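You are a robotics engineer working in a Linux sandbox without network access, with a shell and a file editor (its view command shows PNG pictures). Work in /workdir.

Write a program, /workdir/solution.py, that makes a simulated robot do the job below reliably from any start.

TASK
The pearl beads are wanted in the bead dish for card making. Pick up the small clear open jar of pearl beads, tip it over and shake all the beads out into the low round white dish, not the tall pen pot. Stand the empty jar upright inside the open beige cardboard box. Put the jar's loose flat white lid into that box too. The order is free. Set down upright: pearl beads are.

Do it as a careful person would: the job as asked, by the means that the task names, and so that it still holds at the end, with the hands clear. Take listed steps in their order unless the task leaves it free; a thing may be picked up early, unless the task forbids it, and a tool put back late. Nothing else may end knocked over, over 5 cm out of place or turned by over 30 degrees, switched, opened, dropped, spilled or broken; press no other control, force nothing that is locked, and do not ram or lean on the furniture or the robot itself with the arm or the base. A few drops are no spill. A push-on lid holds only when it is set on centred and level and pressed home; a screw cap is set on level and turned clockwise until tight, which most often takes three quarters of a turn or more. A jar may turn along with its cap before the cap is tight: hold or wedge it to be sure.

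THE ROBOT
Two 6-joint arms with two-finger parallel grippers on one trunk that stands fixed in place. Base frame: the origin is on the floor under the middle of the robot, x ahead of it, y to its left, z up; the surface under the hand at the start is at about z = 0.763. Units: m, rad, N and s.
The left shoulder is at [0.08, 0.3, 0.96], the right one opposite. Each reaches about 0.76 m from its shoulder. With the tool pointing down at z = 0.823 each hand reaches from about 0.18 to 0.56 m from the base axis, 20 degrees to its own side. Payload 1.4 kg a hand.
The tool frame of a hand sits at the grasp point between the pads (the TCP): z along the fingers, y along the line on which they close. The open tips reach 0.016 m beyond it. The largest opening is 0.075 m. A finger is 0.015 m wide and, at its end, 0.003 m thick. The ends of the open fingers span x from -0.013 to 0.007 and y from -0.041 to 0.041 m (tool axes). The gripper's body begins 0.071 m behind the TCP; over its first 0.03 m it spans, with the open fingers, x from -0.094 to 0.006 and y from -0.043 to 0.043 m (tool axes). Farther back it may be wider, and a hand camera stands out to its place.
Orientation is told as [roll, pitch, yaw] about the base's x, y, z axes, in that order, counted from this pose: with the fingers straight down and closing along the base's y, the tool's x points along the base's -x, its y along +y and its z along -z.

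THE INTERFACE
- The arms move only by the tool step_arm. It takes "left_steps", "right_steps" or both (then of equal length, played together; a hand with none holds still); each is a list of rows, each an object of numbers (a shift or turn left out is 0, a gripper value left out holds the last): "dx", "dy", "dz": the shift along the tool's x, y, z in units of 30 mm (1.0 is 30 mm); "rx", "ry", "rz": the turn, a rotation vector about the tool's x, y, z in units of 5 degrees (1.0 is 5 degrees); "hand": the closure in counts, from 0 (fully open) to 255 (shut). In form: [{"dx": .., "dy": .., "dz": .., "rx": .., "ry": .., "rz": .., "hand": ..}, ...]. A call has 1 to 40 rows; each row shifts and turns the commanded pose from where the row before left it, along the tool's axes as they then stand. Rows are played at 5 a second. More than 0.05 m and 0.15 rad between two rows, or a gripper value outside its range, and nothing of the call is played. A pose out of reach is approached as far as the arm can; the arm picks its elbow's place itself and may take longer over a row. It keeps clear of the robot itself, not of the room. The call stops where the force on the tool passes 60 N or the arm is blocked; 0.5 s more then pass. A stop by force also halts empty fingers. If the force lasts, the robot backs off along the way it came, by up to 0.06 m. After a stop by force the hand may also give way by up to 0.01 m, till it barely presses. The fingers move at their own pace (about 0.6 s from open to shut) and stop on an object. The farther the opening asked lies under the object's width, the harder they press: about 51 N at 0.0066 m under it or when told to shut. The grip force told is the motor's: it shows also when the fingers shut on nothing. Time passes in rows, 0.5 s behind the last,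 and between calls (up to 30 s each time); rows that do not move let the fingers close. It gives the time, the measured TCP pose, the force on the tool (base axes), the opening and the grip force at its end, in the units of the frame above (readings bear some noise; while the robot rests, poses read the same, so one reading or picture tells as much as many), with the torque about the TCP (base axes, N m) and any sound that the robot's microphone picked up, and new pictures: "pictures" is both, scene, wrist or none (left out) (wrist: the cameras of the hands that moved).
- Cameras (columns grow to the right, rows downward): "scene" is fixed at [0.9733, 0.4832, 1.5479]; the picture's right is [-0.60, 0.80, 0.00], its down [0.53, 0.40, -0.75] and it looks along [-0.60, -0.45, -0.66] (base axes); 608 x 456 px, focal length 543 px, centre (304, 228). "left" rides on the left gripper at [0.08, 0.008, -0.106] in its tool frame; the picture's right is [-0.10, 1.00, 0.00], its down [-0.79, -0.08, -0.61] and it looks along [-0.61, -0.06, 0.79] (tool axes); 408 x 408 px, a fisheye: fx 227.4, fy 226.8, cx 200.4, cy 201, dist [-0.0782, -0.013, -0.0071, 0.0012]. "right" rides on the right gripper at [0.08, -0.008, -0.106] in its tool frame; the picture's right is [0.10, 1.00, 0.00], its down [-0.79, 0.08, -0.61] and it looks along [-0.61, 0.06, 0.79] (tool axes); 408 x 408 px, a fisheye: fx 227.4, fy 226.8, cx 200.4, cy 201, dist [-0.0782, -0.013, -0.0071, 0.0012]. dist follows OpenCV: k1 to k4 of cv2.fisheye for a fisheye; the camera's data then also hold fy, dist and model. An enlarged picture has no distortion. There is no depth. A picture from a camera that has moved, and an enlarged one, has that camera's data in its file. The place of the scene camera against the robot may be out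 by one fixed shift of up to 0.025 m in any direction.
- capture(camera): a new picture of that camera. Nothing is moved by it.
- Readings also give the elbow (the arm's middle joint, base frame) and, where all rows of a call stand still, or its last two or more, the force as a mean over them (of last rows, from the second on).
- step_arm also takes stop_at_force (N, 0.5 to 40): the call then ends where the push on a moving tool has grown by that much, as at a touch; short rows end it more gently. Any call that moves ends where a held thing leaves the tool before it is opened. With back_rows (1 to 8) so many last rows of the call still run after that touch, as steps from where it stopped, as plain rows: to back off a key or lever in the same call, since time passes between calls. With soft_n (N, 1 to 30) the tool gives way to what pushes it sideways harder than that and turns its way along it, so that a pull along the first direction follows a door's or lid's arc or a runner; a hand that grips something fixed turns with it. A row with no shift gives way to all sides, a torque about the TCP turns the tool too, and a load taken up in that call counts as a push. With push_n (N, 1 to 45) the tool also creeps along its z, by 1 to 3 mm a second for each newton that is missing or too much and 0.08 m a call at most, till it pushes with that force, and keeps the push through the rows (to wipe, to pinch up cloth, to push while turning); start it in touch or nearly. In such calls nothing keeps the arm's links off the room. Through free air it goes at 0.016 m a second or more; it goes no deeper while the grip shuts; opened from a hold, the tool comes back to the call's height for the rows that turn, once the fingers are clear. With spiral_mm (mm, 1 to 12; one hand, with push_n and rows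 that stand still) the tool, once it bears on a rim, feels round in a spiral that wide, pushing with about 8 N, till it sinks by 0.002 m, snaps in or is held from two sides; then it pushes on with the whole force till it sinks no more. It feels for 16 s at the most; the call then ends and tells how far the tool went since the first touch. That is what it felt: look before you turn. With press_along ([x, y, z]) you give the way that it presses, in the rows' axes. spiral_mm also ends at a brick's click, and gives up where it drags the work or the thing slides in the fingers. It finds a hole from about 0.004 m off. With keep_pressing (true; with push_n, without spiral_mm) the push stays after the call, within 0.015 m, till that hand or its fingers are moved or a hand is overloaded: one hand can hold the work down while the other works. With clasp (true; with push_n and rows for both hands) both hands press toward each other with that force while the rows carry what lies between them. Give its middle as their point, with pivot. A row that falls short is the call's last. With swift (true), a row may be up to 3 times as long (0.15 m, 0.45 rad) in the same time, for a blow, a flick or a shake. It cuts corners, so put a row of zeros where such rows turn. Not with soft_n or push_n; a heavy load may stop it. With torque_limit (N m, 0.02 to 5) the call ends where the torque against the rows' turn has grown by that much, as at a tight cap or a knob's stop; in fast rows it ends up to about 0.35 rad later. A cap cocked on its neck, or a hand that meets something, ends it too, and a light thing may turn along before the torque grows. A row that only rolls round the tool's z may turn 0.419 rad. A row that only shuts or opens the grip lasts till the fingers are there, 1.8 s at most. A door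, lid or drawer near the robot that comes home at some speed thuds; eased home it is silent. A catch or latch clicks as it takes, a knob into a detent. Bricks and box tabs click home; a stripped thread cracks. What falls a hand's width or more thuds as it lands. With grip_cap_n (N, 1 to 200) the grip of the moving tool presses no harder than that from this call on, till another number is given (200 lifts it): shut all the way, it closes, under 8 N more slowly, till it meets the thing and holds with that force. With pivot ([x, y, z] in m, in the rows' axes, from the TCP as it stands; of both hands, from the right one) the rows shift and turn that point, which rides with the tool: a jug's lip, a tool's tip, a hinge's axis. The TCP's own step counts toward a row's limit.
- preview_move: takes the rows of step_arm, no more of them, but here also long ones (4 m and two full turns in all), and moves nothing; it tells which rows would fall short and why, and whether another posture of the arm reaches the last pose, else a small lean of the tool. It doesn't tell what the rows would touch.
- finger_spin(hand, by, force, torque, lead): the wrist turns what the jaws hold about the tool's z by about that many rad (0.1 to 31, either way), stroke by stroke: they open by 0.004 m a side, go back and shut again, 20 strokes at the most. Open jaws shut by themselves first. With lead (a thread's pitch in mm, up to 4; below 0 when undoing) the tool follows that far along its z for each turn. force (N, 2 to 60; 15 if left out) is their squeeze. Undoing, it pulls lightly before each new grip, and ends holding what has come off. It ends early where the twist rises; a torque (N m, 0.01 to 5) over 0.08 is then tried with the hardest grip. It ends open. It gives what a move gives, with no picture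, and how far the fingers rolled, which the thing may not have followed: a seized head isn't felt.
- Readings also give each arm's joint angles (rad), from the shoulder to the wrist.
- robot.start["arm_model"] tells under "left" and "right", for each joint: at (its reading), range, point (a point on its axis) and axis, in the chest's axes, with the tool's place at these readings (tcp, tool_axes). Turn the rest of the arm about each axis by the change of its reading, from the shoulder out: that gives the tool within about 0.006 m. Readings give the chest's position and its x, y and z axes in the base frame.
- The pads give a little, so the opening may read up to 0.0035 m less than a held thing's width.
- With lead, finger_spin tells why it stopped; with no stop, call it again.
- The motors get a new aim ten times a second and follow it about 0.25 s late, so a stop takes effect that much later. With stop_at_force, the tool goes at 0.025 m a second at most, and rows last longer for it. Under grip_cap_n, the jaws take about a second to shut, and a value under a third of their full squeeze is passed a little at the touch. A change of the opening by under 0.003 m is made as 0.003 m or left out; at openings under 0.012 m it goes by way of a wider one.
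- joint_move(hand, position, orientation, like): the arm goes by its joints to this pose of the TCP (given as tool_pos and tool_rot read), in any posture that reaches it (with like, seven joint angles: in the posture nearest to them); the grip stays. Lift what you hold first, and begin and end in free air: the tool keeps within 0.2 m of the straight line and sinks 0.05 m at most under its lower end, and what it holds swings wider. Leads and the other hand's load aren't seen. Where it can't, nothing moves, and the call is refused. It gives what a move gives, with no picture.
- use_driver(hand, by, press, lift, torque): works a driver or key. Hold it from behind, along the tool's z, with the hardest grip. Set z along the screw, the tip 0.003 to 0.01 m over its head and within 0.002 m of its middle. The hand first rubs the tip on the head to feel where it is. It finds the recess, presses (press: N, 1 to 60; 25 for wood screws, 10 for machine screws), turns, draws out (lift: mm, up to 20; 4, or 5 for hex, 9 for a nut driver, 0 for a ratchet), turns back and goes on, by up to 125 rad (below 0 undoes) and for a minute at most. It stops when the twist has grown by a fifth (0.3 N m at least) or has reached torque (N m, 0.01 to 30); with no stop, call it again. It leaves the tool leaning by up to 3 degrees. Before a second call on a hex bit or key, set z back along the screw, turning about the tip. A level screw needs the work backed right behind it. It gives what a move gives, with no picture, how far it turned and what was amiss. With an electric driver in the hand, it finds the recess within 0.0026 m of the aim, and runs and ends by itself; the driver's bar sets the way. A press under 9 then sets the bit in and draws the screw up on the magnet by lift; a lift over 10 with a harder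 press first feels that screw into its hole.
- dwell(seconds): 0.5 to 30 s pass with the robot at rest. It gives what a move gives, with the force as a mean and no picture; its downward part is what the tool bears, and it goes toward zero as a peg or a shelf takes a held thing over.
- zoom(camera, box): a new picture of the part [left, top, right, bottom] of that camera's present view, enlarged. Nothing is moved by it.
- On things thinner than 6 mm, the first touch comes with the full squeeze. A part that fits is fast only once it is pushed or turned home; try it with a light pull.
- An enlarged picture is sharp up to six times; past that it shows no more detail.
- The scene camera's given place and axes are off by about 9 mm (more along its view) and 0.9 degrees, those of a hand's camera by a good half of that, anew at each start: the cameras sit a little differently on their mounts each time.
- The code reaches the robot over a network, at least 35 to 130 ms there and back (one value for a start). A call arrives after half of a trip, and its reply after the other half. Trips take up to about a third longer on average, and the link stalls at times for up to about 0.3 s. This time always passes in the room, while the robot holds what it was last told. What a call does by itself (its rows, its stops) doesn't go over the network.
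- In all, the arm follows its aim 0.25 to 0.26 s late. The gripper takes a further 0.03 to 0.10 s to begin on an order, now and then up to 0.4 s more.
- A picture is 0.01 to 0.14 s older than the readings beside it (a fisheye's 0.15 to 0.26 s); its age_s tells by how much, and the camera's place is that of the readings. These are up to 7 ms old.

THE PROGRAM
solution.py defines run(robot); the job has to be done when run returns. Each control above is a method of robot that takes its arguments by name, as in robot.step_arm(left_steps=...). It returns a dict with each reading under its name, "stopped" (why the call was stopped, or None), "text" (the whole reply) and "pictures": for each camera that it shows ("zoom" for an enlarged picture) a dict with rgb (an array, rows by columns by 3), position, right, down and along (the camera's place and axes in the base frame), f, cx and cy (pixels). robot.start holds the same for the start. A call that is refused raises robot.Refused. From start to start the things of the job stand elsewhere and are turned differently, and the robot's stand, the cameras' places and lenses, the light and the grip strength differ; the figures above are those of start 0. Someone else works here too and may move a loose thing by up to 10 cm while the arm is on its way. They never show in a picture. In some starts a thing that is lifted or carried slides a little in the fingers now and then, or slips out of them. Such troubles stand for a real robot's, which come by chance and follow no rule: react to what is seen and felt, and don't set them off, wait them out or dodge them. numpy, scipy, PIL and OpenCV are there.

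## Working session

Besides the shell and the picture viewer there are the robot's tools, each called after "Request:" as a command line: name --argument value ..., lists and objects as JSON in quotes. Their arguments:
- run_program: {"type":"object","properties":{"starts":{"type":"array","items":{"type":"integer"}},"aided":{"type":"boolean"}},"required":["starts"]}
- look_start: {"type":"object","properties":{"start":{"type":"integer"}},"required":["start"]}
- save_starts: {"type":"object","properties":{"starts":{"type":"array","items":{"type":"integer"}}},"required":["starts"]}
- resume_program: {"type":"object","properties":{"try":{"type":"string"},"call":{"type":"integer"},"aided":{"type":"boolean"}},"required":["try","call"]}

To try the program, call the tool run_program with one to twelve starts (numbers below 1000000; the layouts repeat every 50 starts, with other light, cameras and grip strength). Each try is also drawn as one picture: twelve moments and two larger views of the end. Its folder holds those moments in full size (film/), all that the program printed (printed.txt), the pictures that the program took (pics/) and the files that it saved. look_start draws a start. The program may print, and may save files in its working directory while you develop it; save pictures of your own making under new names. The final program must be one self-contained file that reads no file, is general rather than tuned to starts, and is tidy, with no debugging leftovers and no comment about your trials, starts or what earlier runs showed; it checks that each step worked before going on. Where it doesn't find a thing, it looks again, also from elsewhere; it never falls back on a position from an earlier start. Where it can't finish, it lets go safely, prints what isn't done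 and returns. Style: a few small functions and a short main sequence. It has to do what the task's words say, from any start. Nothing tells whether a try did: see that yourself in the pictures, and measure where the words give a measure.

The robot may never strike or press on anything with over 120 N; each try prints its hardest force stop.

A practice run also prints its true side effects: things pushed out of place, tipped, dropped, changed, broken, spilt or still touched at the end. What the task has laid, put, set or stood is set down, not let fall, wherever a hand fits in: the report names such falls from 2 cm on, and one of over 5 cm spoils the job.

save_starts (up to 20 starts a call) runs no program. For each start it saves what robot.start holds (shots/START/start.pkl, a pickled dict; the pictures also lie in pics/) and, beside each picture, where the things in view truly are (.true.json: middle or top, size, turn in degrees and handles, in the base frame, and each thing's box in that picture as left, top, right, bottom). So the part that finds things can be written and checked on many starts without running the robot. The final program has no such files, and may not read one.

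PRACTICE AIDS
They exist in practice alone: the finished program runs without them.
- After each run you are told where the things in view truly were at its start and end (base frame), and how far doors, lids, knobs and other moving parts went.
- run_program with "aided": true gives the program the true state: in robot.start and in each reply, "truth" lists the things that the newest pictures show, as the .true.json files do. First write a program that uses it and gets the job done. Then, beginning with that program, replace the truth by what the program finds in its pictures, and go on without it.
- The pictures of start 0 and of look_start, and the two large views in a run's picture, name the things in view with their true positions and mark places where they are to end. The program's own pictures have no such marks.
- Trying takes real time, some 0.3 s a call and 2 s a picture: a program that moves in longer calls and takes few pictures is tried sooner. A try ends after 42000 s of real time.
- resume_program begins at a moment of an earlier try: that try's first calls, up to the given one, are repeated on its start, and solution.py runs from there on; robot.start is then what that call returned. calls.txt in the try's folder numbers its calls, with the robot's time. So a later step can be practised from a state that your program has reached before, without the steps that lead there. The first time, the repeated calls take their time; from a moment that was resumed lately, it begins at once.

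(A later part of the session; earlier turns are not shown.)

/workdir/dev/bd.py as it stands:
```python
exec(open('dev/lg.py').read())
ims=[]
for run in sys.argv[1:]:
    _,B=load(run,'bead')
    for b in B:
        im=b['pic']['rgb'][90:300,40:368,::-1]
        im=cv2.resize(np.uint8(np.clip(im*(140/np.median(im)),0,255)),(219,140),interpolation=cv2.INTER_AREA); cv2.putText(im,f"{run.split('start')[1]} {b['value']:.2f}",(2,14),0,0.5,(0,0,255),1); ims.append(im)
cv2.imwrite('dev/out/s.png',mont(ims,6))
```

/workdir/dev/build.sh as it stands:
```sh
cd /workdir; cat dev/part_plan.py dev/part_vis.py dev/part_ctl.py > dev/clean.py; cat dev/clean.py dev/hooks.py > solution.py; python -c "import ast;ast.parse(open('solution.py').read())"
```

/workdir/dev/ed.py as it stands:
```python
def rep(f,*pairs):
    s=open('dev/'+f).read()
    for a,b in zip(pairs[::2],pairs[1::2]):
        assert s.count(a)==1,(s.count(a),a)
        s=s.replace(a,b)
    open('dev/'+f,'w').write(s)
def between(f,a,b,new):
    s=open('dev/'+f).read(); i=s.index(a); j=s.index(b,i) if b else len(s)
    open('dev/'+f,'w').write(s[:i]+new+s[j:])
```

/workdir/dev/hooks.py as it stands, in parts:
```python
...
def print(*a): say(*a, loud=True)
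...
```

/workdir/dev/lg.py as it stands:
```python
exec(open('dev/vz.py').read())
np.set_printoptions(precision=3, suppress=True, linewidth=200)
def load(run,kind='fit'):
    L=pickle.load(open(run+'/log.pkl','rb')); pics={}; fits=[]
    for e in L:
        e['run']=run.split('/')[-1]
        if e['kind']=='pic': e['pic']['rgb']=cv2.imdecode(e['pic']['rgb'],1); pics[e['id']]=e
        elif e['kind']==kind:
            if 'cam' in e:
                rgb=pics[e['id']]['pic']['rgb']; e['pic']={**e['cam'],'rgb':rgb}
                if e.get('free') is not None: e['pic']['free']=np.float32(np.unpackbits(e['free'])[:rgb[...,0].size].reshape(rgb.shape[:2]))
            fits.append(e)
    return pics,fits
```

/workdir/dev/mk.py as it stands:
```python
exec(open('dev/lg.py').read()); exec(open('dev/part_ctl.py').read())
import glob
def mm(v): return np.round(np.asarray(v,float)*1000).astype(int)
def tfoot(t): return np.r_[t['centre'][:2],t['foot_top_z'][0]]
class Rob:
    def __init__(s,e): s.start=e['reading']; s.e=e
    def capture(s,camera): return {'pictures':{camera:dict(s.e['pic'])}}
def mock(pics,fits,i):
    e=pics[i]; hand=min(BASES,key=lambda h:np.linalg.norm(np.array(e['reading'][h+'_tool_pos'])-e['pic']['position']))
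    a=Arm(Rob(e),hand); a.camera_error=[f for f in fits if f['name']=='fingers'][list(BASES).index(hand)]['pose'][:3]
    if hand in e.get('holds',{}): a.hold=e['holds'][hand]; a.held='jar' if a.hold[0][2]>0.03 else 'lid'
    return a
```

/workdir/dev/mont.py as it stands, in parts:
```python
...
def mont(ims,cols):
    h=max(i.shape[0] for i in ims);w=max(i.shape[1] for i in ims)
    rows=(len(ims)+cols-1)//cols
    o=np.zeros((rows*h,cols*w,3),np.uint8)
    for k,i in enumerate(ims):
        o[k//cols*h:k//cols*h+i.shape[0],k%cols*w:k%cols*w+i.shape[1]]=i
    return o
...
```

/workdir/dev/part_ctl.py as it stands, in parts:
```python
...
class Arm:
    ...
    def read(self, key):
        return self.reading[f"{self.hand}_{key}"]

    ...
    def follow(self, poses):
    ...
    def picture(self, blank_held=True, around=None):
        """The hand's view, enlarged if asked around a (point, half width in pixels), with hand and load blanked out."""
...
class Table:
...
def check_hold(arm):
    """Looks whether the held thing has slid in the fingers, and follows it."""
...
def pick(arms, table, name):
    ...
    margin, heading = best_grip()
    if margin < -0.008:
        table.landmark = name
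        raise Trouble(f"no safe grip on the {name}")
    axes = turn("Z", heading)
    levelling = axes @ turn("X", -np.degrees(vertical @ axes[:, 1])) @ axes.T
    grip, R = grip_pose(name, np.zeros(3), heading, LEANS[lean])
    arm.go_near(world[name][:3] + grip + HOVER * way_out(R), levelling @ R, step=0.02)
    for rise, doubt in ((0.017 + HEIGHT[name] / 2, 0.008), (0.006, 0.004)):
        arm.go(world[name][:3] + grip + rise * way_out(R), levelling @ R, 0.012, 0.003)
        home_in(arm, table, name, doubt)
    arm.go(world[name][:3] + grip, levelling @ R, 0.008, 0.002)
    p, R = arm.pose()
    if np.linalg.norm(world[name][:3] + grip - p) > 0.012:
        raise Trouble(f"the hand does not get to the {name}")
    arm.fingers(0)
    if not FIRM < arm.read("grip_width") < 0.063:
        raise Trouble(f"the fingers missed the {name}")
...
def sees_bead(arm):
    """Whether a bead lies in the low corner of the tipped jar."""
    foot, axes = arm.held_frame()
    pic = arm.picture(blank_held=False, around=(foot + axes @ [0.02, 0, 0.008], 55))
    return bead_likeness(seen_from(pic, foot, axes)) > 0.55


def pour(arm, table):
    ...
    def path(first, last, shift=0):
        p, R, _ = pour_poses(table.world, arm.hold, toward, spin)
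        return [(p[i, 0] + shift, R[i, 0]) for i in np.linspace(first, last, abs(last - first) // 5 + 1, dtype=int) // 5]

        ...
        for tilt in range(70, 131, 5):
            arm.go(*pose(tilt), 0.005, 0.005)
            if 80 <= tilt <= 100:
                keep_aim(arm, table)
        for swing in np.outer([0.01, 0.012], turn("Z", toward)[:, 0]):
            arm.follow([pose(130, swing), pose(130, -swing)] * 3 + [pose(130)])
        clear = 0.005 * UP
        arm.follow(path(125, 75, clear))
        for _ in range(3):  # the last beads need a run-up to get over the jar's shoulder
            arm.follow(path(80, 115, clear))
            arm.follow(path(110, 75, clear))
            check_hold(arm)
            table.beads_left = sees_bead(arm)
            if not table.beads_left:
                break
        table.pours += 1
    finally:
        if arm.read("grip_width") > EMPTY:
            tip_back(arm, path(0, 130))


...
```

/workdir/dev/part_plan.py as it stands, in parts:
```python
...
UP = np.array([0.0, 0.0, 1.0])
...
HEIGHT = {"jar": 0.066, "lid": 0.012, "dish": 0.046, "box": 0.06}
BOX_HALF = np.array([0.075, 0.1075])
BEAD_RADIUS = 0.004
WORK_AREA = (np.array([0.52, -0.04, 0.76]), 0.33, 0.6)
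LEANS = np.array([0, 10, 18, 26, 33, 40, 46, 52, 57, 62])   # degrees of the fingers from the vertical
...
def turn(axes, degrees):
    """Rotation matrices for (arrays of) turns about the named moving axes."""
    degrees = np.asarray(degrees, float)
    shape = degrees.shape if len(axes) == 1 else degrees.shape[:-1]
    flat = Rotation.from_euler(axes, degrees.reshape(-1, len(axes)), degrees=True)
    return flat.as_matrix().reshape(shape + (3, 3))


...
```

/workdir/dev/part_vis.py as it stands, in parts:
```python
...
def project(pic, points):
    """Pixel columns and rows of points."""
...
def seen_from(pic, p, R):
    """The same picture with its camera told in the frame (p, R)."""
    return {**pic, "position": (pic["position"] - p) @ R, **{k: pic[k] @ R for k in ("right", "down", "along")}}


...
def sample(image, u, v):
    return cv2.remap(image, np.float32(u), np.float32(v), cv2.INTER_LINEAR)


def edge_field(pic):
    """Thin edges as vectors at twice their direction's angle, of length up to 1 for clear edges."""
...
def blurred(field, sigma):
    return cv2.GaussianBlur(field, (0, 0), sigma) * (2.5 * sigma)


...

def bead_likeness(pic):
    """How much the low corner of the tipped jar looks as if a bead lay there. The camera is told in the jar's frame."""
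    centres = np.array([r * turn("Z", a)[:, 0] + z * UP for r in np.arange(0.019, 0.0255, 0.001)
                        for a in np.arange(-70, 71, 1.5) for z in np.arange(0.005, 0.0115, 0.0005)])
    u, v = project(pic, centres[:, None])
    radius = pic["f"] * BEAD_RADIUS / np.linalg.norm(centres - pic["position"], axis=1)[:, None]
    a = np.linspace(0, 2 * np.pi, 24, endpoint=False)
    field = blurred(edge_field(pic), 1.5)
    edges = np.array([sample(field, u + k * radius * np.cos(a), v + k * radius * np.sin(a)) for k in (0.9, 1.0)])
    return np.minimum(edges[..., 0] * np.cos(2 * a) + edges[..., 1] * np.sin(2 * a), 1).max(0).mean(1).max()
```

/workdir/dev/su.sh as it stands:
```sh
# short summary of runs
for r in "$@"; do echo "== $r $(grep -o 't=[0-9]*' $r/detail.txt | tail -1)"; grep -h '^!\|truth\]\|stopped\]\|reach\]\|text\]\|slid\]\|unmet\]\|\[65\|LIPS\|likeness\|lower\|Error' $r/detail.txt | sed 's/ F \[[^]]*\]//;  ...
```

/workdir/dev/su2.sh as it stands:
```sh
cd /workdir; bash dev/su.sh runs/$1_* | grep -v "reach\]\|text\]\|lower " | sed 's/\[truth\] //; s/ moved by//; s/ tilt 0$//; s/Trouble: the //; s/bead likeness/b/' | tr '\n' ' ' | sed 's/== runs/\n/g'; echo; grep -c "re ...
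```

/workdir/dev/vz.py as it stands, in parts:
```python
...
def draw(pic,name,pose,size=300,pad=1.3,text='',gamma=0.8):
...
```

View /workdir/dev/out/s.png

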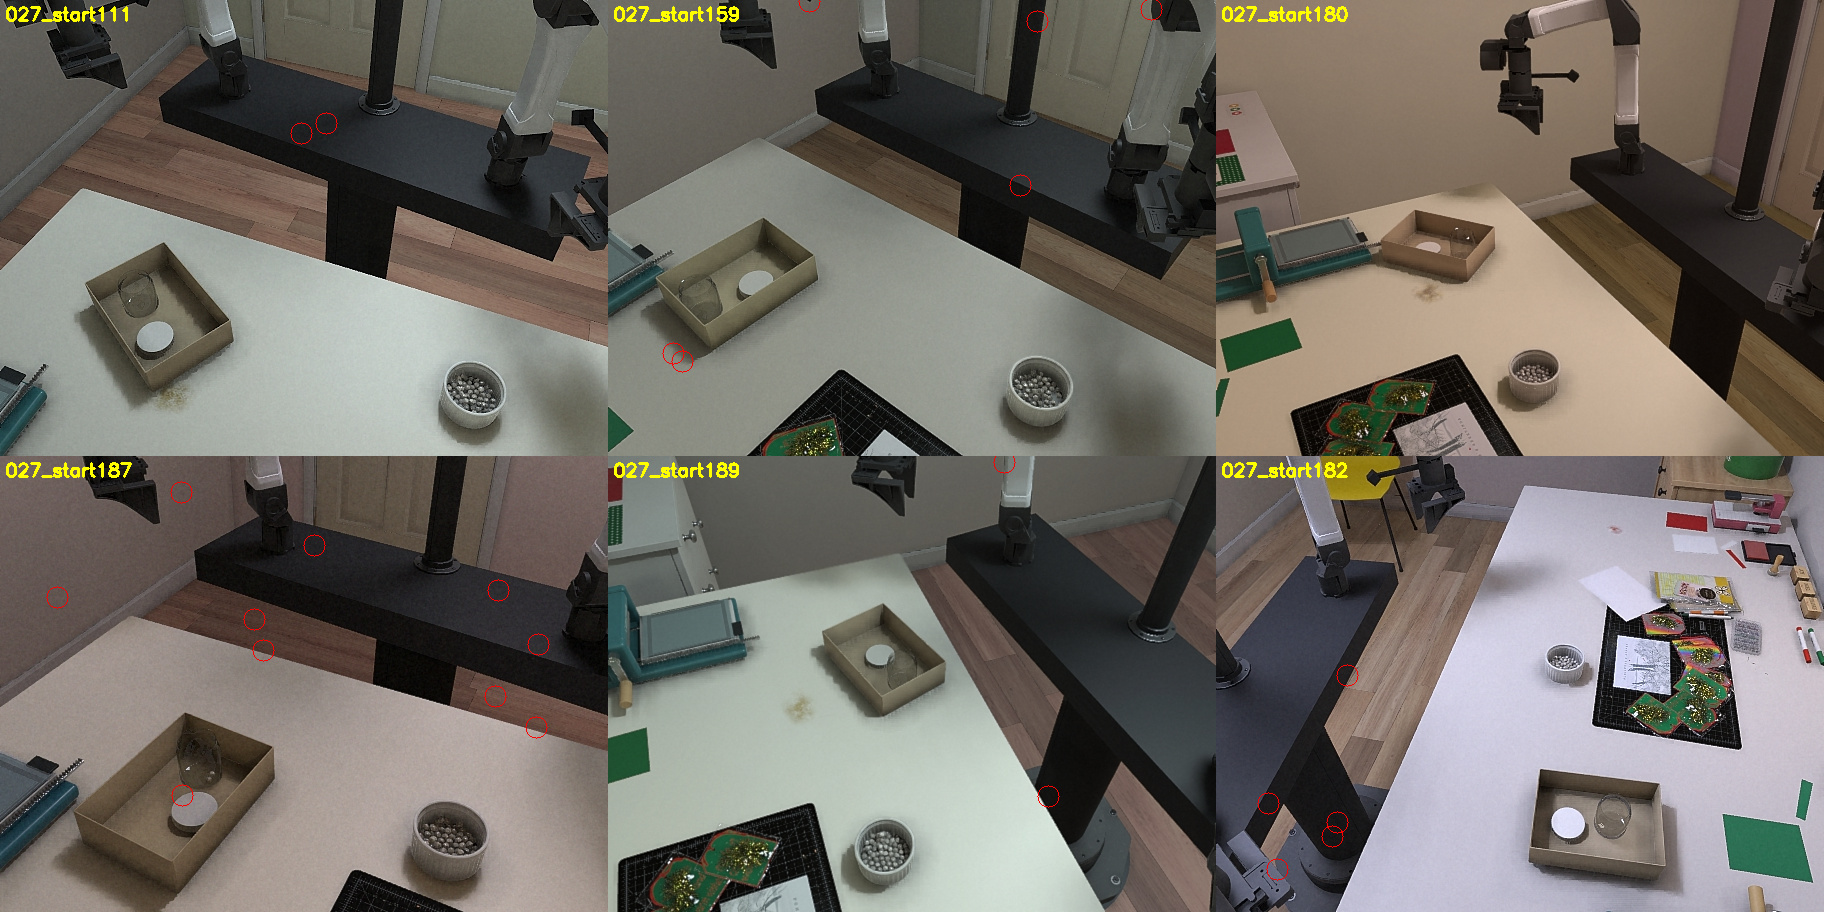

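```bash
cd /workdir && cat > dev/q17.py <<'E'
exec(open('dev/mk.py').read())
pics,fits=load('runs/027_start159'); ims=[]
for f in fits:
    if f['name']=='lid' and f['who']=='sight' and f['id']<45:
        ims.append(draw(f['pic'],'lid',f['pose'],260,1.7,f"{f['id']} {f['share']:.2f}")); print(f['id'],f['reading']['right_tool_pos'],f['reading']['right_tool_rot'],f['pose'])
cv2.imwrite('dev/out/s.png',mont(ims,6))
E
python dev/q17.py; grep -h "sight<home_in<pick lid" runs/0{18,21,24,27}_*/detail.txt | awk '{print $7}' | tr -d '],' | tr '\n' ' '
```

```text
14 [0.4134, 0.1039, 0.8971] [-0.007, -0.808, 0.853] [ 0.448  0.149  0.754  0.    -1.846 -1.44 ]
17 [0.4347, 0.1443, 0.799] [-0.059, -0.799, 0.916] [ 0.447  0.156  0.758  0.    -1.569 -1.116]
19 [0.4408, 0.1501, 0.7838] [-0.068, -0.805, 0.914] [ 0.453  0.162  0.768  0.    -4.862  0.76 ]
38 [0.4385, 0.1398, 0.9086] [0.002, -0.585, 0.853] [ 0.446  0.147  0.758  0.    -1.328 -0.866]
43 [0.438, 0.1432, 0.8027] [-0.037, -0.581, 0.885] [ 0.448  0.153  0.759  0.    -1.05  -1.711]
0 5 2 0 1 1 0 0 7 2 0 0 -3 5 -1 -3 1 1 7 4 2 -1 1 -2 -2 2 0 2 2 0 -1 -8 -1 -1 -6 2 0 12 5 0 8 3 3 -3 0 1 -6 1 0 3 1 -1 0 5 1 1 -4 0 0 -15 -1 4 0 3 0 -6 1 1 1 4 1 1 -9 0 1 -1 3 1 4 3 -1 0 -2 1 6 0 0 -12 1 2 7 2 1 1 1 3 -1 0 -2 8 2 2 15 4 1 4 3 0 -1 2 1 -6 3 10 -11 0 4 14 2 -1 -7 -4 2 9 0 0 2 2 1 1 1 1 22 -1 4 2 5 -1 2 0 -1 2 
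```

View /workdir/dev/out/s.png

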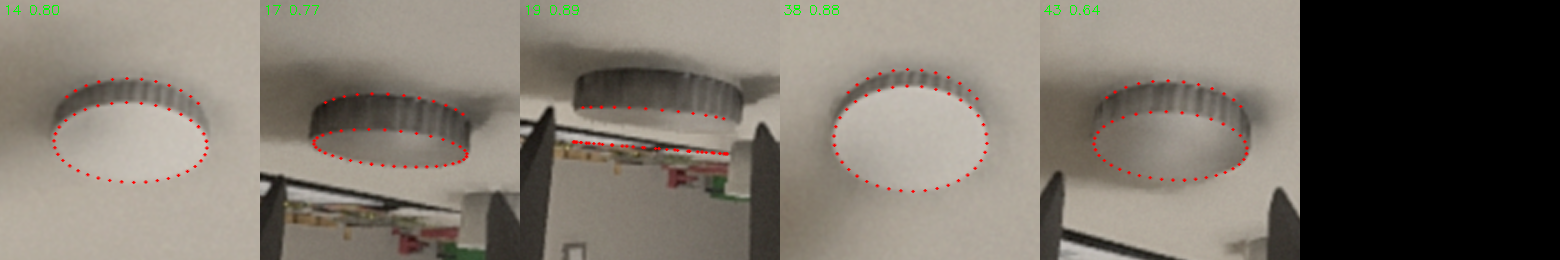

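```bash
cd /workdir && cat > dev/tmp.py <<'E'
exec(open('dev/ed.py').read())
rep('part_ctl.py',
'''    for rise, doubt in ((0.017 + HEIGHT[name] / 2, 0.008), (0.006, 0.004)):
''','''    edge_on = name == "lid" and LEANS[lean] >= 40  # from so low the camera would not see the lid's top
    for rise, doubt in ((0.017 + HEIGHT[name] / 2, 0.008), (0.018 if edge_on else 0.006, 0.004)):
''',
'''    pic = arm.picture(blank_held=False, around=(foot + axes @ [0.02, 0, 0.008], 55))
    return bead_likeness(seen_from(pic, foot, axes)) > 0.55
''','''    axes = axes @ turn("Z", np.degrees(np.arctan2(-axes[2, 1], -axes[2, 0])))
    pic = arm.picture(blank_held=False, around=(foot + axes @ [0.02, 0, 0.008], 55))
    return bead_likeness(seen_from(pic, foot, axes)) > 0.35
''',
'''        for _ in range(3):  # the last beads need a run-up to get over the jar's shoulder
            arm.follow(path(80, 115, clear))
            arm.follow(path(110, 75, clear))
            check_hold(arm)
''','''        for rest in (75, 80, 70):
            for _ in range(2):  # the last beads need a run-up to get over the jar's shoulder
                arm.follow(path(90, 120, clear)[::3])
                arm.follow(path(115, rest, clear))
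            check_hold(arm)
''')
between('part_vis.py','def bead_likeness',None,
'''def bead_likeness(pic):
    """The share of a bead's outline that shows in the jar's low corner (+x). The camera is told in the jar's frame."""
    centres = np.array([r * turn("Z", a)[:, 0] + z * UP for r in np.arange(0.016, 0.0255, 0.001)
                        for a in range(-25, 26) for z in np.arange(0.005, 0.0115, 0.0005)])
    u, v = project(pic, centres[:, None])
    radius = pic["f"] * BEAD_RADIUS / np.linalg.norm(centres - pic["position"], axis=1)[:, None]
    a = np.linspace(0, 2 * np.pi, 24, endpoint=False)
    edge = sample(blurred(edge_field(pic), 2.2), u + radius * np.cos(a), v + radius * np.sin(a))
    return (edge[..., 0] * np.cos(2 * a) + edge[..., 1] * np.sin(2 * a)).mean(1).max()
''')
rep('part_plan.py','BEAD_RADIUS = 0.004','BEAD_RADIUS = 0.0038')
E
python dev/tmp.py && bash dev/build.sh; grep "reach\]" runs/027_start123/detail.txt
```

```text
  #92 [reach] pour<next_step<attempt left -0.04 end 0.05
  #93 [reach] pour<next_step<attempt left -0.06 end 0.05
```

Request:
run_program --starts '[187,159,200,201,202,203,204,205,206,207,208,210]' --aided true

```text
start 187: the program ran to its end; ended at 273 s after 189 calls; force stops 0; side effects: none; picture: runs/028_start187/film.png
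truly, at the start (base frame, m): pearl beads jar middle [0.424, 0.011, 0.801], turned 23.0 degrees; bead dish middle [0.513, 0.264, 0.791], turned -49.0 degrees; card box top [0.635, -0.052, 0.77], turned -86.0 degrees; jar lid middle [0.408, 0.187, 0.774], turned -83.0 degrees; card box middle [0.635, -0.052, 0.798], turned -86.0 degrees; cover of the winter card middle [0.672, 0.399, 0.772], turned to -0.0 degrees (shut 0.0, open 170.0); gift tag middle [0.719, 0.247, 0.778], turned -117.0 degrees; craft mat middle [0.722, 0.425, 0.77], turned -83.0 degrees; gift tag middle [0.703, 0.559, 0.78], turned -70.0 degrees; press cover plate middle [0.804, -0.259, 0.811], turned to 0.0 degrees (shut 0.0, open 108.0); gift tag middle [0.796, 0.284, 0.779], turned -124.0 degrees; paper sheet middle [0.575, 0.665, 0.77], its own corners [[0.539, 0.788, 0.768], [0.447, 0.683, 0.768], [0.61, 0.541, 0.771], [0.702, 0.646, 0.771]], 100% lying open; press bed middle [0.806, -0.258, 0.803], slid to 0.0 (shut 0.0, open 0.25); paper sheet middle [0.577, 0.67, 0.77], its own corners [[0.539, 0.792, 0.769], [0.449, 0.685, 0.769], [0.615, 0.547, 0.772], [0.704, 0.654, 0.772]], 100% lying open; gift tag middle [0.815, 0.352, 0.784], turned -119.0 degrees; gift tag middle [0.786, 0.498, 0.778], turned -63.0 degrees
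truly, at the end (base frame, m): pearl beads jar middle [0.668, -0.04, 0.805], turned 46.0 degrees; bead dish middle [0.513, 0.264, 0.791], turned -49.0 degrees; card box top [0.635, -0.053, 0.77], turned -87.0 degrees; jar lid middle [0.584, -0.054, 0.778], turned -137.0 degrees; card box middle [0.635, -0.053, 0.798], turned -87.0 degrees
truly, parts that move: cover of the winter card turns from 0 (shut) to 170 (open) degrees: -0 at the start, -0 to -0 on the way, -0 at the end; press cover plate turns from 0 (shut) to 108 (open) degrees: 0 at the start, 0 to 0 on the way, 0 at the end; press bed slides from 0 (shut) to 250 (open) mm: 0 at the start, 0 to 0 on the way, 0 at the end; press crank turns from 0 (shut) to 1800 (open) degrees: 0 at the start, 0 to 0 on the way, 0 at the end; press roller turns from 0 (shut) to 360 (open) degrees: -0 at the start, -0 to -0 on the way, -0 at the end; floating hinge of the press cover slides from 0 (shut) to 1 (open) mm: -0.3 at the start, -0.3 to -0.3 on the way, -0.3 at the end; roller bearings slides from 0 (shut) to 3 (open) mm: -0 at the start, -0 to -0 on the way, -0 at the end
#17 Trouble: the lid stands elsewhere

start 159: the program ran to its end; ended at 289 s after 182 calls; force stops 0; side effects: none; picture: runs/028_start159/film.png
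truly, at the start (base frame, m): pearl beads jar middle [0.614, 0.075, 0.795], turned 4.0 degrees; bead dish middle [0.482, 0.387, 0.785], turned 61.0 degrees; card box top [0.621, -0.114, 0.763], turned -92.0 degrees; jar lid middle [0.441, 0.153, 0.768], turned -88.0 degrees; card box middle [0.621, -0.114, 0.792], turned -92.0 degrees; cover of the winter card middle [0.721, 0.344, 0.765], turned to -0.0 degrees (shut 0.0, open 170.0); gift tag middle [0.756, 0.189, 0.772], turned -122.0 degrees; craft mat middle [0.773, 0.366, 0.763], turned -88.0 degrees; press cover plate middle [0.802, -0.322, 0.804], turned to 0.0 degrees (shut 0.0, open 108.0); paper sheet middle [0.644, 0.617, 0.764], its own corners [[0.618, 0.743, 0.762], [0.518, 0.645, 0.762], [0.669, 0.491, 0.765], [0.769, 0.589, 0.765]], 100% lying open; press bed middle [0.804, -0.321, 0.796], slid to 0.0 (shut 0.0, open 0.25); paper sheet middle [0.646, 0.621, 0.764], its own corners [[0.618, 0.747, 0.762], [0.52, 0.647, 0.762], [0.675, 0.496, 0.765], [0.772, 0.596, 0.765]], 100% lying open; gift tag middle [0.764, 0.502, 0.774], turned -74.0 degrees
truly, at the end (base frame, m): pearl beads jar middle [0.581, -0.111, 0.799], turned -38.0 degrees; bead dish middle [0.482, 0.387, 0.785], turned 61.0 degrees; card box top [0.621, -0.114, 0.763], turned -92.0 degrees; jar lid middle [0.64, -0.09, 0.772], turned -73.0 degrees; card box middle [0.621, -0.114, 0.792], turned -92.0 degrees
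truly, parts that move: cover of the winter card turns from 0 (shut) to 170 (open) degrees: -0 at the start, -0 to -0 on the way, -0 at the end; press cover plate turns from 0 (shut) to 108 (open) degrees: 0 at the start, 0 to 0 on the way, 0 at the end; press bed slides from 0 (shut) to 250 (open) mm: 0 at the start, 0 to 0 on the way, 0 at the end; press crank turns from 0 (shut) to 1800 (open) degrees: 0 at the start, 0 to 0 on the way, 0 at the end; press roller turns from 0 (shut) to 360 (open) degrees: -0 at the start, -0 to -0 on the way, -0 at the end; roller bearings slides from 0 (shut) to 3 (open) mm: -0 at the start, -0 to -0 on the way, -0 at the end; floating hinge of the press cover slides from 0 (shut) to 1 (open) mm: -0.3 at the start, -0.3 to -0.3 on the way, -0.3 at the end
#133 Trouble: the jar is not where it was

start 200: the program ran to its end; ended at 248 s after 159 calls; force stops 0; side effects: none; picture: runs/028_start200/film.png
truly, at the start (base frame, m): pearl beads jar middle [0.635, 0.046, 0.796], turned -95.0 degrees; bead dish middle [0.475, 0.37, 0.786], turned -39.0 degrees; card box top [0.521, -0.268, 0.764], turned -153.0 degrees; jar lid middle [0.43, 0.111, 0.769], turned -88.0 degrees; card box middle [0.521, -0.268, 0.793], turned -153.0 degrees; cover of the winter card middle [0.711, 0.302, 0.766], turned to -0.0 degrees (shut 0.0, open 170.0); paper sheet middle [0.634, 0.574, 0.764], its own corners [[0.608, 0.7, 0.763], [0.508, 0.603, 0.763], [0.659, 0.448, 0.766], [0.759, 0.546, 0.766]], 100% lying open; craft mat middle [0.762, 0.324, 0.764], turned -88.0 degrees; paper sheet middle [0.636, 0.579, 0.765], its own corners [[0.608, 0.704, 0.763], [0.51, 0.605, 0.763], [0.664, 0.454, 0.766], [0.762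, 0.553, 0.766]], 100% lying open; gift tag middle [0.745, 0.147, 0.772], turned -122.0 degrees; gift tag middle [0.754, 0.459, 0.775], turned -74.0 degrees; press cover plate middle [0.791, -0.365, 0.805], turned to 0.0 degrees (shut 0.0, open 108.0); press bed middle [0.793, -0.363, 0.797], slid to 0.0 (shut 0.0, open 0.25)
truly, at the end (base frame, m): pearl beads jar middle [0.497, -0.223, 0.8], turned 159.0 degrees; bead dish middle [0.475, 0.37, 0.786], turned -39.0 degrees; card box top [0.521, -0.268, 0.764], turned -153.0 degrees; jar lid middle [0.532, -0.295, 0.773], turned -123.0 degrees; card box middle [0.521, -0.268, 0.793], turned -153.0 degrees
truly, parts that move: cover of the winter card turns from 0 (shut) to 170 (open) degrees: -0 at the start, -0 to -0 on the way, -0 at the end; press cover plate turns from 0 (shut) to 108 (open) degrees: 0 at the start, 0 to 0 on the way, 0 at the end; press bed slides from 0 (shut) to 250 (open) mm: 0 at the start, 0 to 0 on the way, 0 at the end; press crank turns from 0 (shut) to 1800 (open) degrees: 0 at the start, 0 to 0 on the way, 0 at the end; roller bearings slides from 0 (shut) to 3 (open) mm: -0 at the start, -0 to -0 on the way, -0 at the end; press roller turns from 0 (shut) to 360 (open) degrees: -0 at the start, -0 to -0 on the way, -0 at the end

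start 201: the program ran to its end; ended at 264 s after 176 calls; force stops 0; side effects: none; picture: runs/028_start201/film.png
truly, at the start (base frame, m): pearl beads jar middle [0.505, -0.037, 0.785], turned 156.0 degrees; bead dish middle [0.56, 0.281, 0.775], turned 57.0 degrees; card box top [0.485, -0.298, 0.753], turned -125.0 degrees; jar lid middle [0.487, 0.051, 0.758], turned -94.0 degrees; card box middle [0.485, -0.298, 0.782], turned -125.0 degrees; paper sheet middle [0.735, 0.492, 0.753], its own corners [[0.722, 0.62, 0.752], [0.613, 0.533, 0.752], [0.748, 0.364, 0.755], [0.857, 0.451, 0.755]], 100% lying open; paper sheet middle [0.738, 0.496, 0.754], its own corners [[0.723, 0.624, 0.752], [0.616, 0.534, 0.752], [0.754, 0.369, 0.755], [0.861, 0.458, 0.755]], 100% lying open; cover of the winter card middle [0.785, 0.213, 0.755], turned to -0.0 degrees (shut 0.0, open 170.0); press cover plate middle [0.798, -0.458, 0.794], turned to 0.0 degrees (shut 0.0, open 108.0); press bed middle [0.801, -0.457, 0.786], slid to 0.0 (shut 0.0, open 0.25)
truly, at the end (base frame, m): pearl beads jar middle [0.442, -0.269, 0.789], turned 96.0 degrees; bead dish middle [0.561, 0.28, 0.775], turned 57.0 degrees; card box top [0.484, -0.298, 0.753], turned -125.0 degrees; jar lid middle [0.524, -0.297, 0.762], turned -74.0 degrees; card box middle [0.484, -0.298, 0.782], turned -125.0 degrees
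truly, parts that move: cover of the winter card turns from 0 (shut) to 170 (open) degrees: -0 at the start, -0 to -0 on the way, -0 at the end; press cover plate turns from 0 (shut) to 108 (open) degrees: 0 at the start, 0 to 0 on the way, 0 at the end; press bed slides from 0 (shut) to 250 (open) mm: 0 at the start, 0 to 0 on the way, 0 at the end; press crank turns from 0 (shut) to 1800 (open) degrees: 0 at the start, 0 to 0 on the way, 0 at the end; roller bearings slides from 0 (shut) to 3 (open) mm: -0 at the start, -0 to -0 on the way, -0 at the end; press roller turns from 0 (shut) to 360 (open) degrees: -0 at the start, -0 to -0 on the way, -0 at the end

start 202: the program ran to its end; ended at 251 s after 161 calls; force stops 0; side effects: none; picture: runs/028_start202/film.png
truly, at the start (base frame, m): pearl beads jar middle [0.536, 0.175, 0.796], turned 180.0 degrees; bead dish middle [0.427, 0.373, 0.786], turned -141.0 degrees; card box top [0.418, 0.01, 0.765], turned -79.0 degrees; jar lid middle [0.413, 0.148, 0.769], turned -89.0 degrees; card box middle [0.418, 0.01, 0.793], turned -79.0 degrees; cover of the winter card middle [0.698, 0.332, 0.767], turned to -0.0 degrees (shut 0.0, open 170.0); gift tag middle [0.729, 0.176, 0.773], turned -123.0 degrees; press cover plate middle [0.762, -0.336, 0.806], turned to 0.0 degrees (shut 0.0, open 108.0); craft mat middle [0.75, 0.353, 0.765], turned -89.0 degrees; press bed middle [0.764, -0.335, 0.798], slid to 0.0 (shut 0.0, open 0.25); paper sheet middle [0.627, 0.607, 0.765], its own corners [[0.605, 0.733, 0.764], [0.503, 0.638, 0.764], [0.65, 0.48, 0.767], [0.752, 0.575, 0.767]], 100% lying open; paper sheet middle [0.63, 0.611, 0.765], its own corners [[0.605, 0.737, 0.764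], [0.505, 0.64, 0.764], [0.655, 0.485, 0.767], [0.755, 0.582, 0.767]], 100% lying open; gift tag middle [0.745, 0.488, 0.776], turned -76.0 degrees; gift tag middle [0.809, 0.205, 0.774], turned -130.0 degrees; gift tag middle [0.821, 0.419, 0.773], turned -69.0 degrees; gift tag middle [0.835, 0.271, 0.779], turned -125.0 degrees
truly, at the end (base frame, m): pearl beads jar middle [0.367, -0.001, 0.8], turned -101.0 degrees; bead dish middle [0.427, 0.373, 0.786], turned -141.0 degrees; card box top [0.419, 0.011, 0.765], turned -78.0 degrees; jar lid middle [0.445, 0.004, 0.773], turned -101.0 degrees; card box middle [0.419, 0.011, 0.793], turned -78.0 degrees
truly, parts that move: cover of the winter card turns from 0 (shut) to 170 (open) degrees: -0 at the start, -0 to -0 on the way, -0 at the end; press cover plate turns from 0 (shut) to 108 (open) degrees: 0 at the start, 0 to 0 on the way, 0 at the end; press bed slides from 0 (shut) to 250 (open) mm: 0 at the start, 0 to 0 on the way, 0 at the end

start 203: the program ran to its end; ended at 275 s after 178 calls; force stops 0; side effects: none; picture: runs/028_start203/film.png
truly, at the start (base frame, m): pearl beads jar middle [0.606, 0.117, 0.791], turned -21.0 degrees; bead dish middle [0.486, 0.37, 0.781], turned 44.0 degrees; card box top [0.47, -0.202, 0.759], turned 109.0 degrees; jar lid middle [0.467, 0.109, 0.764], turned -93.0 degrees; card box middle [0.47, -0.202, 0.788], turned 109.0 degrees; cover of the winter card middle [0.764, 0.273, 0.761], turned to -0.0 degrees (shut 0.0, open 170.0); press cover plate middle [0.782, -0.398, 0.8], turned to 0.0 degrees (shut 0.0, open 108.0); press bed middle [0.784, -0.397, 0.792], slid to 0.0 (shut 0.0, open 0.25); paper sheet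 middle [0.712, 0.552, 0.759], its own corners [[0.698, 0.679, 0.758], [0.59, 0.591, 0.758], [0.726, 0.424, 0.761], [0.834, 0.512, 0.761]], 100% lying open; paper sheet middle [0.715, 0.556, 0.76], its own corners [[0.699, 0.683, 0.758], [0.592, 0.593, 0.758], [0.732, 0.428, 0.761], [0.838, 0.519, 0.761]], 100% lying open; craft mat middle [0.817, 0.29, 0.759], turned -93.0 degrees; gift tag middle [0.784, 0.115, 0.767], turned -127.0 degrees
truly, at the end (base frame, m): pearl beads jar middle [0.423, -0.212, 0.795], turned -47.0 degrees; bead dish middle [0.486, 0.37, 0.781], turned 44.0 degrees; card box top [0.47, -0.202, 0.759], turned 109.0 degrees; jar lid middle [0.496, -0.205, 0.768], turned 161.0 degrees; card box middle [0.47, -0.202, 0.788], turned 109.0 degrees
truly, parts that move: cover of the winter card turns from 0 (shut) to 170 (open) degrees: -0 at the start, -0 to -0 on the way, -0 at the end; press cover plate turns from 0 (shut) to 108 (open) degrees: 0 at the start, 0 to 0 on the way, 0 at the end; press bed slides from 0 (shut) to 250 (open) mm: 0 at the start, 0 to 0 on the way, 0 at the end; press crank turns from 0 (shut) to 1800 (open) degrees: 0 at the start, 0 to 0 on the way, 0 at the end
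#60 Trouble: the jar is not where it was

start 204: the program ran to its end; ended at 247 s after 164 calls; force stops 0; side effects: none; picture: runs/028_start204/film.png
truly, at the start (base frame, m): pearl beads jar middle [0.538, -0.034, 0.789], turned 158.0 degrees; bead dish middle [0.52, 0.182, 0.779], turned 83.0 degrees; card box top [0.45, -0.258, 0.757], turned -133.0 degrees; jar lid middle [0.425, 0.05, 0.762], turned -92.0 degrees; card box middle [0.45, -0.258, 0.786], turned -133.0 degrees; paper sheet middle [0.665, 0.496, 0.757], its own corners [[0.65, 0.623, 0.756], [0.542, 0.534, 0.756], [0.68, 0.368, 0.759], [0.788, 0.458, 0.759]], 100% lying open; cover of the winter card middle [0.72, 0.218, 0.759], turned to -0.0 degrees (shut 0.0, open 170.0); paper sheet middle [0.668, 0.5, 0.758], its own corners [[0.65, 0.627, 0.756], [0.544, 0.536, 0.756], [0.686, 0.373, 0.759], [0.792, 0.465, 0.759]], 100% lying open; press cover plate middle [0.747, -0.453, 0.798], turned to 0.0 degrees (shut 0.0, open 108.0); press bed middle [0.749, -0.452, 0.79], slid to 0.0 (shut 0.0, open 0.25); gift tag middle [0.776, 0.371, 0.768], turned -79.0 degrees; craft mat middle [0.773, 0.236, 0.757], turned -92.0 degrees; gift tag middle [0.742, 0.061, 0.765], turned -126.0 degrees
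truly, at the end (base frame, m): pearl beads jar middle [0.42, -0.213, 0.793], turned 111.0 degrees; bead dish middle [0.52, 0.182, 0.779], turned 83.0 degrees; card box top [0.45, -0.258, 0.757], turned -133.0 degrees; jar lid middle [0.47, -0.277, 0.766], turned -99.0 degrees; card box middle [0.45, -0.258, 0.786], turned -133.0 degrees
truly, parts that move: cover of the winter card turns from 0 (shut) to 170 (open) degrees: -0 at the start, -0 to -0 on the way, -0 at the end; press cover plate turns from 0 (shut) to 108 (open) degrees: 0 at the start, 0 to 0 on the way, 0 at the end; press bed slides from 0 (shut) to 250 (open) mm: 0 at the start, 0 to 0 on the way, 0 at the end; press crank turns from 0 (shut) to 1800 (open) degrees: 0 at the start, 0 to 0 on the way, 0 at the end; roller bearings slides from 0 (shut) to 3 (open) mm: -0 at the start, -0 to -0 on the way, -0 at the end; press roller turns from 0 (shut) to 360 (open) degrees: -0 at the start, -0 to -0 on the way, -0 at the end

start 205: the program ran to its end; ended at 230 s after 148 calls; force stops 0; side effects: none; picture: runs/028_start205/film.png
truly, at the start (base frame, m): pearl beads jar middle [0.492, 0.058, 0.789], turned -79.0 degrees; bead dish middle [0.433, 0.326, 0.779], turned 148.0 degrees; card box top [0.553, -0.119, 0.757], turned -37.0 degrees; jar lid middle [0.474, 0.161, 0.762], turned -83.0 degrees; card box middle [0.553, -0.119, 0.786], turned -37.0 degrees; cover of the winter card middle [0.738, 0.373, 0.759], turned to -0.0 degrees (shut 0.0, open 170.0); gift tag middle [0.785, 0.221, 0.765], turned -117.0 degrees; craft mat middle [0.788, 0.399, 0.757], turned -83.0 degrees; paper sheet middle [0.639, 0.639, 0.757], its own corners [[0.604, 0.762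, 0.756], [0.512, 0.657, 0.756], [0.675, 0.515, 0.759], [0.767, 0.621, 0.759]], 100% lying open; paper sheet middle [0.642, 0.644, 0.758], its own corners [[0.603, 0.766, 0.756], [0.514, 0.659, 0.756], [0.68, 0.521, 0.759], [0.769, 0.628, 0.759]], 100% lying open
truly, at the end (base frame, m): pearl beads jar middle [0.542, -0.16, 0.793], turned -104.0 degrees; bead dish middle [0.433, 0.326, 0.779], turned 148.0 degrees; card box top [0.554, -0.119, 0.757], turned -37.0 degrees; jar lid middle [0.589, -0.115, 0.766], turned -123.0 degrees; card box middle [0.554, -0.119, 0.786], turned -37.0 degrees
truly, parts that move: cover of the winter card turns from 0 (shut) to 170 (open) degrees: -0 at the start, -0 to -0 on the way, -0 at the end; press cover plate turns from 0 (shut) to 108 (open) degrees: 0 at the start, 0 to 0 on the way, 0 at the end; press bed slides from 0 (shut) to 250 (open) mm: 0 at the start, 0 to 0 on the way, 0 at the end; press crank turns from 0 (shut) to 1800 (open) degrees: 0 at the start, 0 to 0 on the way, 0 at the end
#15 Trouble: the lid stands elsewhere

start 206: the program ran to its end; ended at 242 s after 167 calls; force stops 0; side effects: none; picture: runs/028_start206/film.png
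truly, at the start (base frame, m): pearl beads jar middle [0.564, -0.017, 0.788], turned 20.0 degrees; bead dish middle [0.407, 0.153, 0.778], turned 151.0 degrees; card box top [0.616, -0.23, 0.756], turned 104.0 degrees; jar lid middle [0.43, 0.046, 0.761], turned -93.0 degrees; card box middle [0.616, -0.23, 0.785], turned 104.0 degrees; paper sheet middle [0.677, 0.487, 0.757], its own corners [[0.664, 0.615, 0.755], [0.555, 0.528, 0.755], [0.69, 0.36, 0.758], [0.799, 0.447, 0.758]], 100% lying open; paper sheet middle [0.68, 0.492, 0.757], its own corners [[0.664, 0.619, 0.755], [0.557, 0.529, 0.755], [0.696, 0.364, 0.758], [0.803, 0.454, 0.758]], 100% lying open; cover of the winter card middle [0.727, 0.209, 0.758], turned to -0.0 degrees (shut 0.0, open 170.0); press cover plate middle [0.743, -0.462, 0.797], turned to 0.0 degrees (shut 0.0, open 108.0); press bed middle [0.745, -0.462, 0.789], slid to 0.0 (shut 0.0, open 0.25); gift tag middle [0.785, 0.361, 0.767], turned -80.0 degrees; craft mat middle [0.781, 0.226, 0.756], turned -93.0 degrees; gift tag middle [0.747, 0.051, 0.765], turned -127.0 degrees
truly, at the end (base frame, m): pearl beads jar middle [0.665, -0.23, 0.792], turned -61.0 degrees; bead dish middle [0.407, 0.153, 0.778], turned 151.0 degrees; card box top [0.615, -0.231, 0.756], turned 104.0 degrees; jar lid middle [0.578, -0.239, 0.765], turned -95.0 degrees; card box middle [0.615, -0.231, 0.785], turned 104.0 degrees
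truly, parts that move: cover of the winter card turns from 0 (shut) to 170 (open) degrees: -0 at the start, -0 to -0 on the way, -0 at the end; press cover plate turns from 0 (shut) to 108 (open) degrees: 0 at the start, 0 to 0 on the way, 0 at the end; press bed slides from 0 (shut) to 250 (open) mm: 0 at the start, 0 to 0 on the way, 0 at the end; press crank turns from 0 (shut) to 1800 (open) degrees: 0 at the start, 0 to 0 on the way, 0 at the end; roller bearings slides from 0 (shut) to 3 (open) mm: -0 at the start, -0 to -0 on the way, -0 at the end; press roller turns from 0 (shut) to 360 (open) degrees: -0 at the start, -0 to -0 on the way, -0 at the end; floating hinge of the press cover slides from 0 (shut) to 1 (open) mm: -0.3 at the start, -0.3 to -0.3 on the way, -0.3 at the end

start 207: the program ran to its end; ended at 267 s after 177 calls; force stops 0; side effects: none; picture: runs/028_start207/film.png
truly, at the start (base frame, m): pearl beads jar middle [0.529, -0.022, 0.796], turned -123.0 degrees; bead dish middle [0.341, 0.166, 0.786], turned 9.0 degrees; card box top [0.424, -0.302, 0.764], turned -22.0 degrees; jar lid middle [0.425, 0.011, 0.769], turned -96.0 degrees; card box middle [0.424, -0.302, 0.793], turned -22.0 degrees; paper sheet middle [0.693, 0.44, 0.765], its own corners [[0.687, 0.568, 0.763], [0.573, 0.486, 0.763], [0.7, 0.311, 0.766], [0.813, 0.393, 0.766]], 100% lying open; paper sheet middle [0.697, 0.444, 0.765], its own corners [[0.687, 0.572, 0.763], [0.576, 0.487, 0.763], [0.706, 0.316, 0.766], [0.818, 0.4, 0.766]], 100% lying open; cover of the winter card middle [0.73, 0.159, 0.766], turned to -0.0 degrees (shut 0.0, open 170.0); press cover plate middle [0.712, -0.512, 0.805], turned to 0.0 degrees (shut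 0.0, open 108.0); press bed middle [0.715, -0.511, 0.797], slid to 0.0 (shut 0.0, open 0.25); gift tag middle [0.795, 0.308, 0.775], turned -83.0 degrees; craft mat middle [0.784, 0.173, 0.764], turned -96.0 degrees
truly, at the end (base frame, m): pearl beads jar middle [0.402, -0.354, 0.8], turned -92.0 degrees; bead dish middle [0.341, 0.166, 0.786], turned 9.0 degrees; card box top [0.425, -0.301, 0.764], turned -22.0 degrees; jar lid middle [0.437, -0.275, 0.773], turned -146.0 degrees; card box middle [0.425, -0.301, 0.793], turned -22.0 degrees
truly, parts that move: cover of the winter card turns from 0 (shut) to 170 (open) degrees: -0 at the start, -0 to -0 on the way, -0 at the end; press cover plate turns from 0 (shut) to 108 (open) degrees: 0 at the start, 0 to 0 on the way, 0 at the end; press bed slides from 0 (shut) to 250 (open) mm: 0 at the start, 0 to 0 on the way, 0 at the end; press crank turns from 0 (shut) to 1800 (open) degrees: 0 at the start, 0 to 0 on the way, 0 at the end
#15 Trouble: the lid stands elsewhere

start 208: the program ran to its end; ended at 262 s after 165 calls; force stops 0; side effects: none; picture: runs/028_start208/film.png
truly, at the start (base frame, m): pearl beads jar middle [0.599, 0.012, 0.787], turned -146.0 degrees; bead dish middle [0.474, 0.225, 0.777], turned 43.0 degrees; card box top [0.524, -0.228, 0.756], turned 79.0 degrees; jar lid middle [0.461, 0.049, 0.76], turned -94.0 degrees; card box middle [0.524, -0.228, 0.784], turned 79.0 degrees; paper sheet middle [0.711, 0.489, 0.756], its own corners [[0.699, 0.617, 0.754], [0.589, 0.53, 0.754], [0.723, 0.361, 0.757], [0.833, 0.448, 0.757]], 100% lying open; paper sheet middle [0.714, 0.493, 0.756], its own corners [[0.699, 0.621, 0.755], [0.591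, 0.532, 0.755], [0.729, 0.366, 0.758], [0.837, 0.455, 0.758]], 100% lying open; cover of the winter card middle [0.759, 0.21, 0.758], turned to -0.0 degrees (shut 0.0, open 170.0); press cover plate middle [0.77, -0.461, 0.797], turned to 0.0 degrees (shut 0.0, open 108.0); press bed middle [0.773, -0.46, 0.789], slid to 0.0 (shut 0.0, open 0.25); craft mat middle [0.813, 0.227, 0.756], turned -94.0 degrees; gift tag middle [0.818, 0.362, 0.767], turned -80.0 degrees
truly, at the end (base frame, m): pearl beads jar middle [0.476, -0.218, 0.791], turned 163.0 degrees; bead dish middle [0.474, 0.225, 0.777], turned 43.0 degrees; card box top [0.524, -0.228, 0.756], turned 79.0 degrees; jar lid middle [0.544, -0.236, 0.764], turned -69.0 degrees; card box middle [0.524, -0.228, 0.784], turned 79.0 degrees
truly, parts that move: cover of the winter card turns from 0 (shut) to 170 (open) degrees: -0 at the start, -0 to -0 on the way, -0 at the end; press cover plate turns from 0 (shut) to 108 (open) degrees: 0 at the start, 0 to 0 on the way, 0 at the end; press bed slides from 0 (shut) to 250 (open) mm: 0 at the start, 0 to 0 on the way, 0 at the end; press crank turns from 0 (shut) to 1800 (open) degrees: 0 at the start, 0 to 0 on the way, 0 at the end; press roller turns from 0 (shut) to 360 (open) degrees: -0 at the start, -0 to -0 on the way, -0 at the end; roller bearings slides from 0 (shut) to 3 (open) mm: -0 at the start, -0 to -0 on the way, -0 at the end

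start 210: the program ran to its end; ended at 265 s after 176 calls; force stops 0; side effects: none; picture: runs/028_start210/film.png
truly, at the start (base frame, m): pearl beads jar middle [0.555, 0.006, 0.783], turned 16.0 degrees; bead dish middle [0.427, 0.255, 0.773], turned -145.0 degrees; card box top [0.508, -0.226, 0.751], turned 49.0 degrees; jar lid middle [0.5, 0.108, 0.756], turned -91.0 degrees; card box middle [0.508, -0.226, 0.78], turned 49.0 degrees; cover of the winter card middle [0.79, 0.285, 0.753], turned to -0.0 degrees (shut 0.0, open 170.0); paper sheet middle [0.726, 0.561, 0.752], its own corners [[0.707, 0.688, 0.75], [0.602, 0.596, 0.75], [0.746, 0.434, 0.753], [0.85, 0.527, 0.753]], 100% lying open; paper sheet middle [0.729, 0.566, 0.752], its own corners [[0.707, 0.692, 0.75], [0.604, 0.597, 0.75], [0.751, 0.439, 0.753], [0.854, 0.534, 0.753]], 100% lying open
truly, at the end (base frame, m): pearl beads jar middle [0.464, -0.192, 0.787], turned -66.0 degrees; bead dish middle [0.427, 0.255, 0.773], turned -145.0 degrees; card box top [0.506, -0.22, 0.751], turned 49.0 degrees; jar lid middle [0.533, -0.237, 0.76], turned -91.0 degrees; card box middle [0.506, -0.22, 0.78], turned 49.0 degrees
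truly, parts that move: cover of the winter card turns from 0 (shut) to 170 (open) degrees: -0 at the start, -0 to -0 on the way, -0 at the end; press cover plate turns from 0 (shut) to 108 (open) degrees: 0 at the start, 0 to 0 on the way, 0 at the end; press bed slides from 0 (shut) to 250 (open) mm: 0 at the start, 0 to 0 on the way, 0 at the end; press crank turns from 0 (shut) to 1800 (open) degrees: 0 at the start, 0 to 0 on the way, 0 at the end
#14 Trouble: the lid stands elsewhere
```

```bash
cd /workdir && bash dev/su2.sh 028; python dev/bd.py runs/028_*
```

```text
/028_start159 t=279 #41 lid [-8,1,0] #102 b 0.11 #108 b 0.17 #109 LIPS [(98,-19,11,20),(116,-17,10,43),(128,-13,15,52)] #117 jar [2,-1,-2] #132 jar [74,6,0] ! #133 jar is not where it was #169 lid [6,2,0] #170 jar [1,2,-2] #171 jar [-2,-4,0] 
/028_start187 t=263 ! #17 lid stands elsewhere #44 lid [2,2,0] #122 b 0.13 #128 b 0.15 #129 LIPS [(102,-18,-2,23),(116,-14,-3,48),(128,-8,-7,55)] #137 jar [3,1,-3] #178 jar [-6,1,0] 
/028_start200 t=239 #94 b 0.08 #100 b 0.11 #101 LIPS [(98,-25,-4,14),(113,-27,-6,18),(129,-25,-10,38)] #109 jar [2,-3,-1] 
/028_start201 t=255 #41 lid [-3,1,0] #72 [slid] jar [-11,1,-3] tilt 0.0 #106 b 0.15 #112 b 0.15 #113 LIPS [(102,-21,-4,27),(116,-19,-4,58),(128,-18,-7,60)] 
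/028_start202 t=241 #25 lid [13,-9,4] tilt 3 #39 lid [-3,0,0] #67 [slid] jar [0,0,-9] tilt 0.0 #98 b 0.16 #104 b 0.16 #105 LIPS [(100,-18,-4,17),(115,-18,-6,27),(130,-12,-7,49)] #113 jar [1,-2,-2] 
/028_start203 t=268 #40 lid [-5,-3,0] ! #60 jar is not where it was #117 b 0.11 #123 b 0.15 #124 LIPS [(97,-21,-5,9),(113,-19,-5,15),(132,-15,-11,39)] #131 jar [2,-1,-2] 
/028_start204 t=238 #101 b 0.16 #107 b 0.2 #108 LIPS [(97,-19,1,16),(113,-19,3,25),(132,-11,1,48)] #117 jar [2,-3,-2] #141 jar [-2,-2,0] 
/028_start205 t=215 ! #15 lid stands elsewhere #57 lid [-5,-6,0] #116 b 0.17 #122 b 0.14 #123 LIPS [(102,-19,1,18),(116,-18,2,28),(131,-12,1,49)] 
/028_start206 t=233 #101 b 0.26 #107 b 0.29 #108 LIPS [(100,-19,-4,20),(115,-17,-7,28),(130,-12,-7,48)] #115 jar [3,-1,-2] #155 jar [2,0,-2] #156 jar [-7,-5,0] 
/028_start207 t=259 ! #15 lid stands elsewhere #114 b 0.15 #120 b 0.11 #121 LIPS [(100,-25,7,10),(114,-25,11,13),(130,-26,14,33)] #132 jar [2,0,-2] #154 jar [2,-3,0] #166 jar [-1,2,-3] 
/028_start208 t=253 #41 lid [-4,1,0] #101 b 0.12 #107 b 0.12 #108 LIPS [(98,-23,0,13),(114,-26,1,20),(130,-22,5,38)] 
/028_start210 t=254 ! #14 lid stands elsewhere #32 [unmet] pick [-2,-3,-7] #53 box [4,1,0] #54 box [4,1,0] #55 box [-3,4,0] #56 lid [-7,0,0] #56 box [-7,0,0] #113 b 0.15 #119 b 0.13 #120 LIPS [(101,-21,1,13),(116,-19,0,19),(131,-17,-4,38)] #164 jar [-4,-3,0] 
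l 5/4/2; j 7/-1/4; j 3/4/6; l 2/4/3; j 13/-1/5; j 7/4/3; l 3/3/3; j -8/-1/3; j 3/3/1; l 2/3/2; j 10/-1/3; j 4/4/0; l 3/4/1; j 5/-1/4; j 3/4/1; l 0/3/3; j -6/-1/5; j 3/3/3; l 1/3/1; j 6/-2/6; j 2/4/1; l 1/3/3; j 7/3/4; l 0/4/0; j -5/-2/6; j 7/3/5; l 1/4/2; j -12/0/5; j 5/2/7; l 0/4/0; j -4/-1/5; j 2/4/1; l 0/4/2; j -1/0/2; j 3/3/2; 
```

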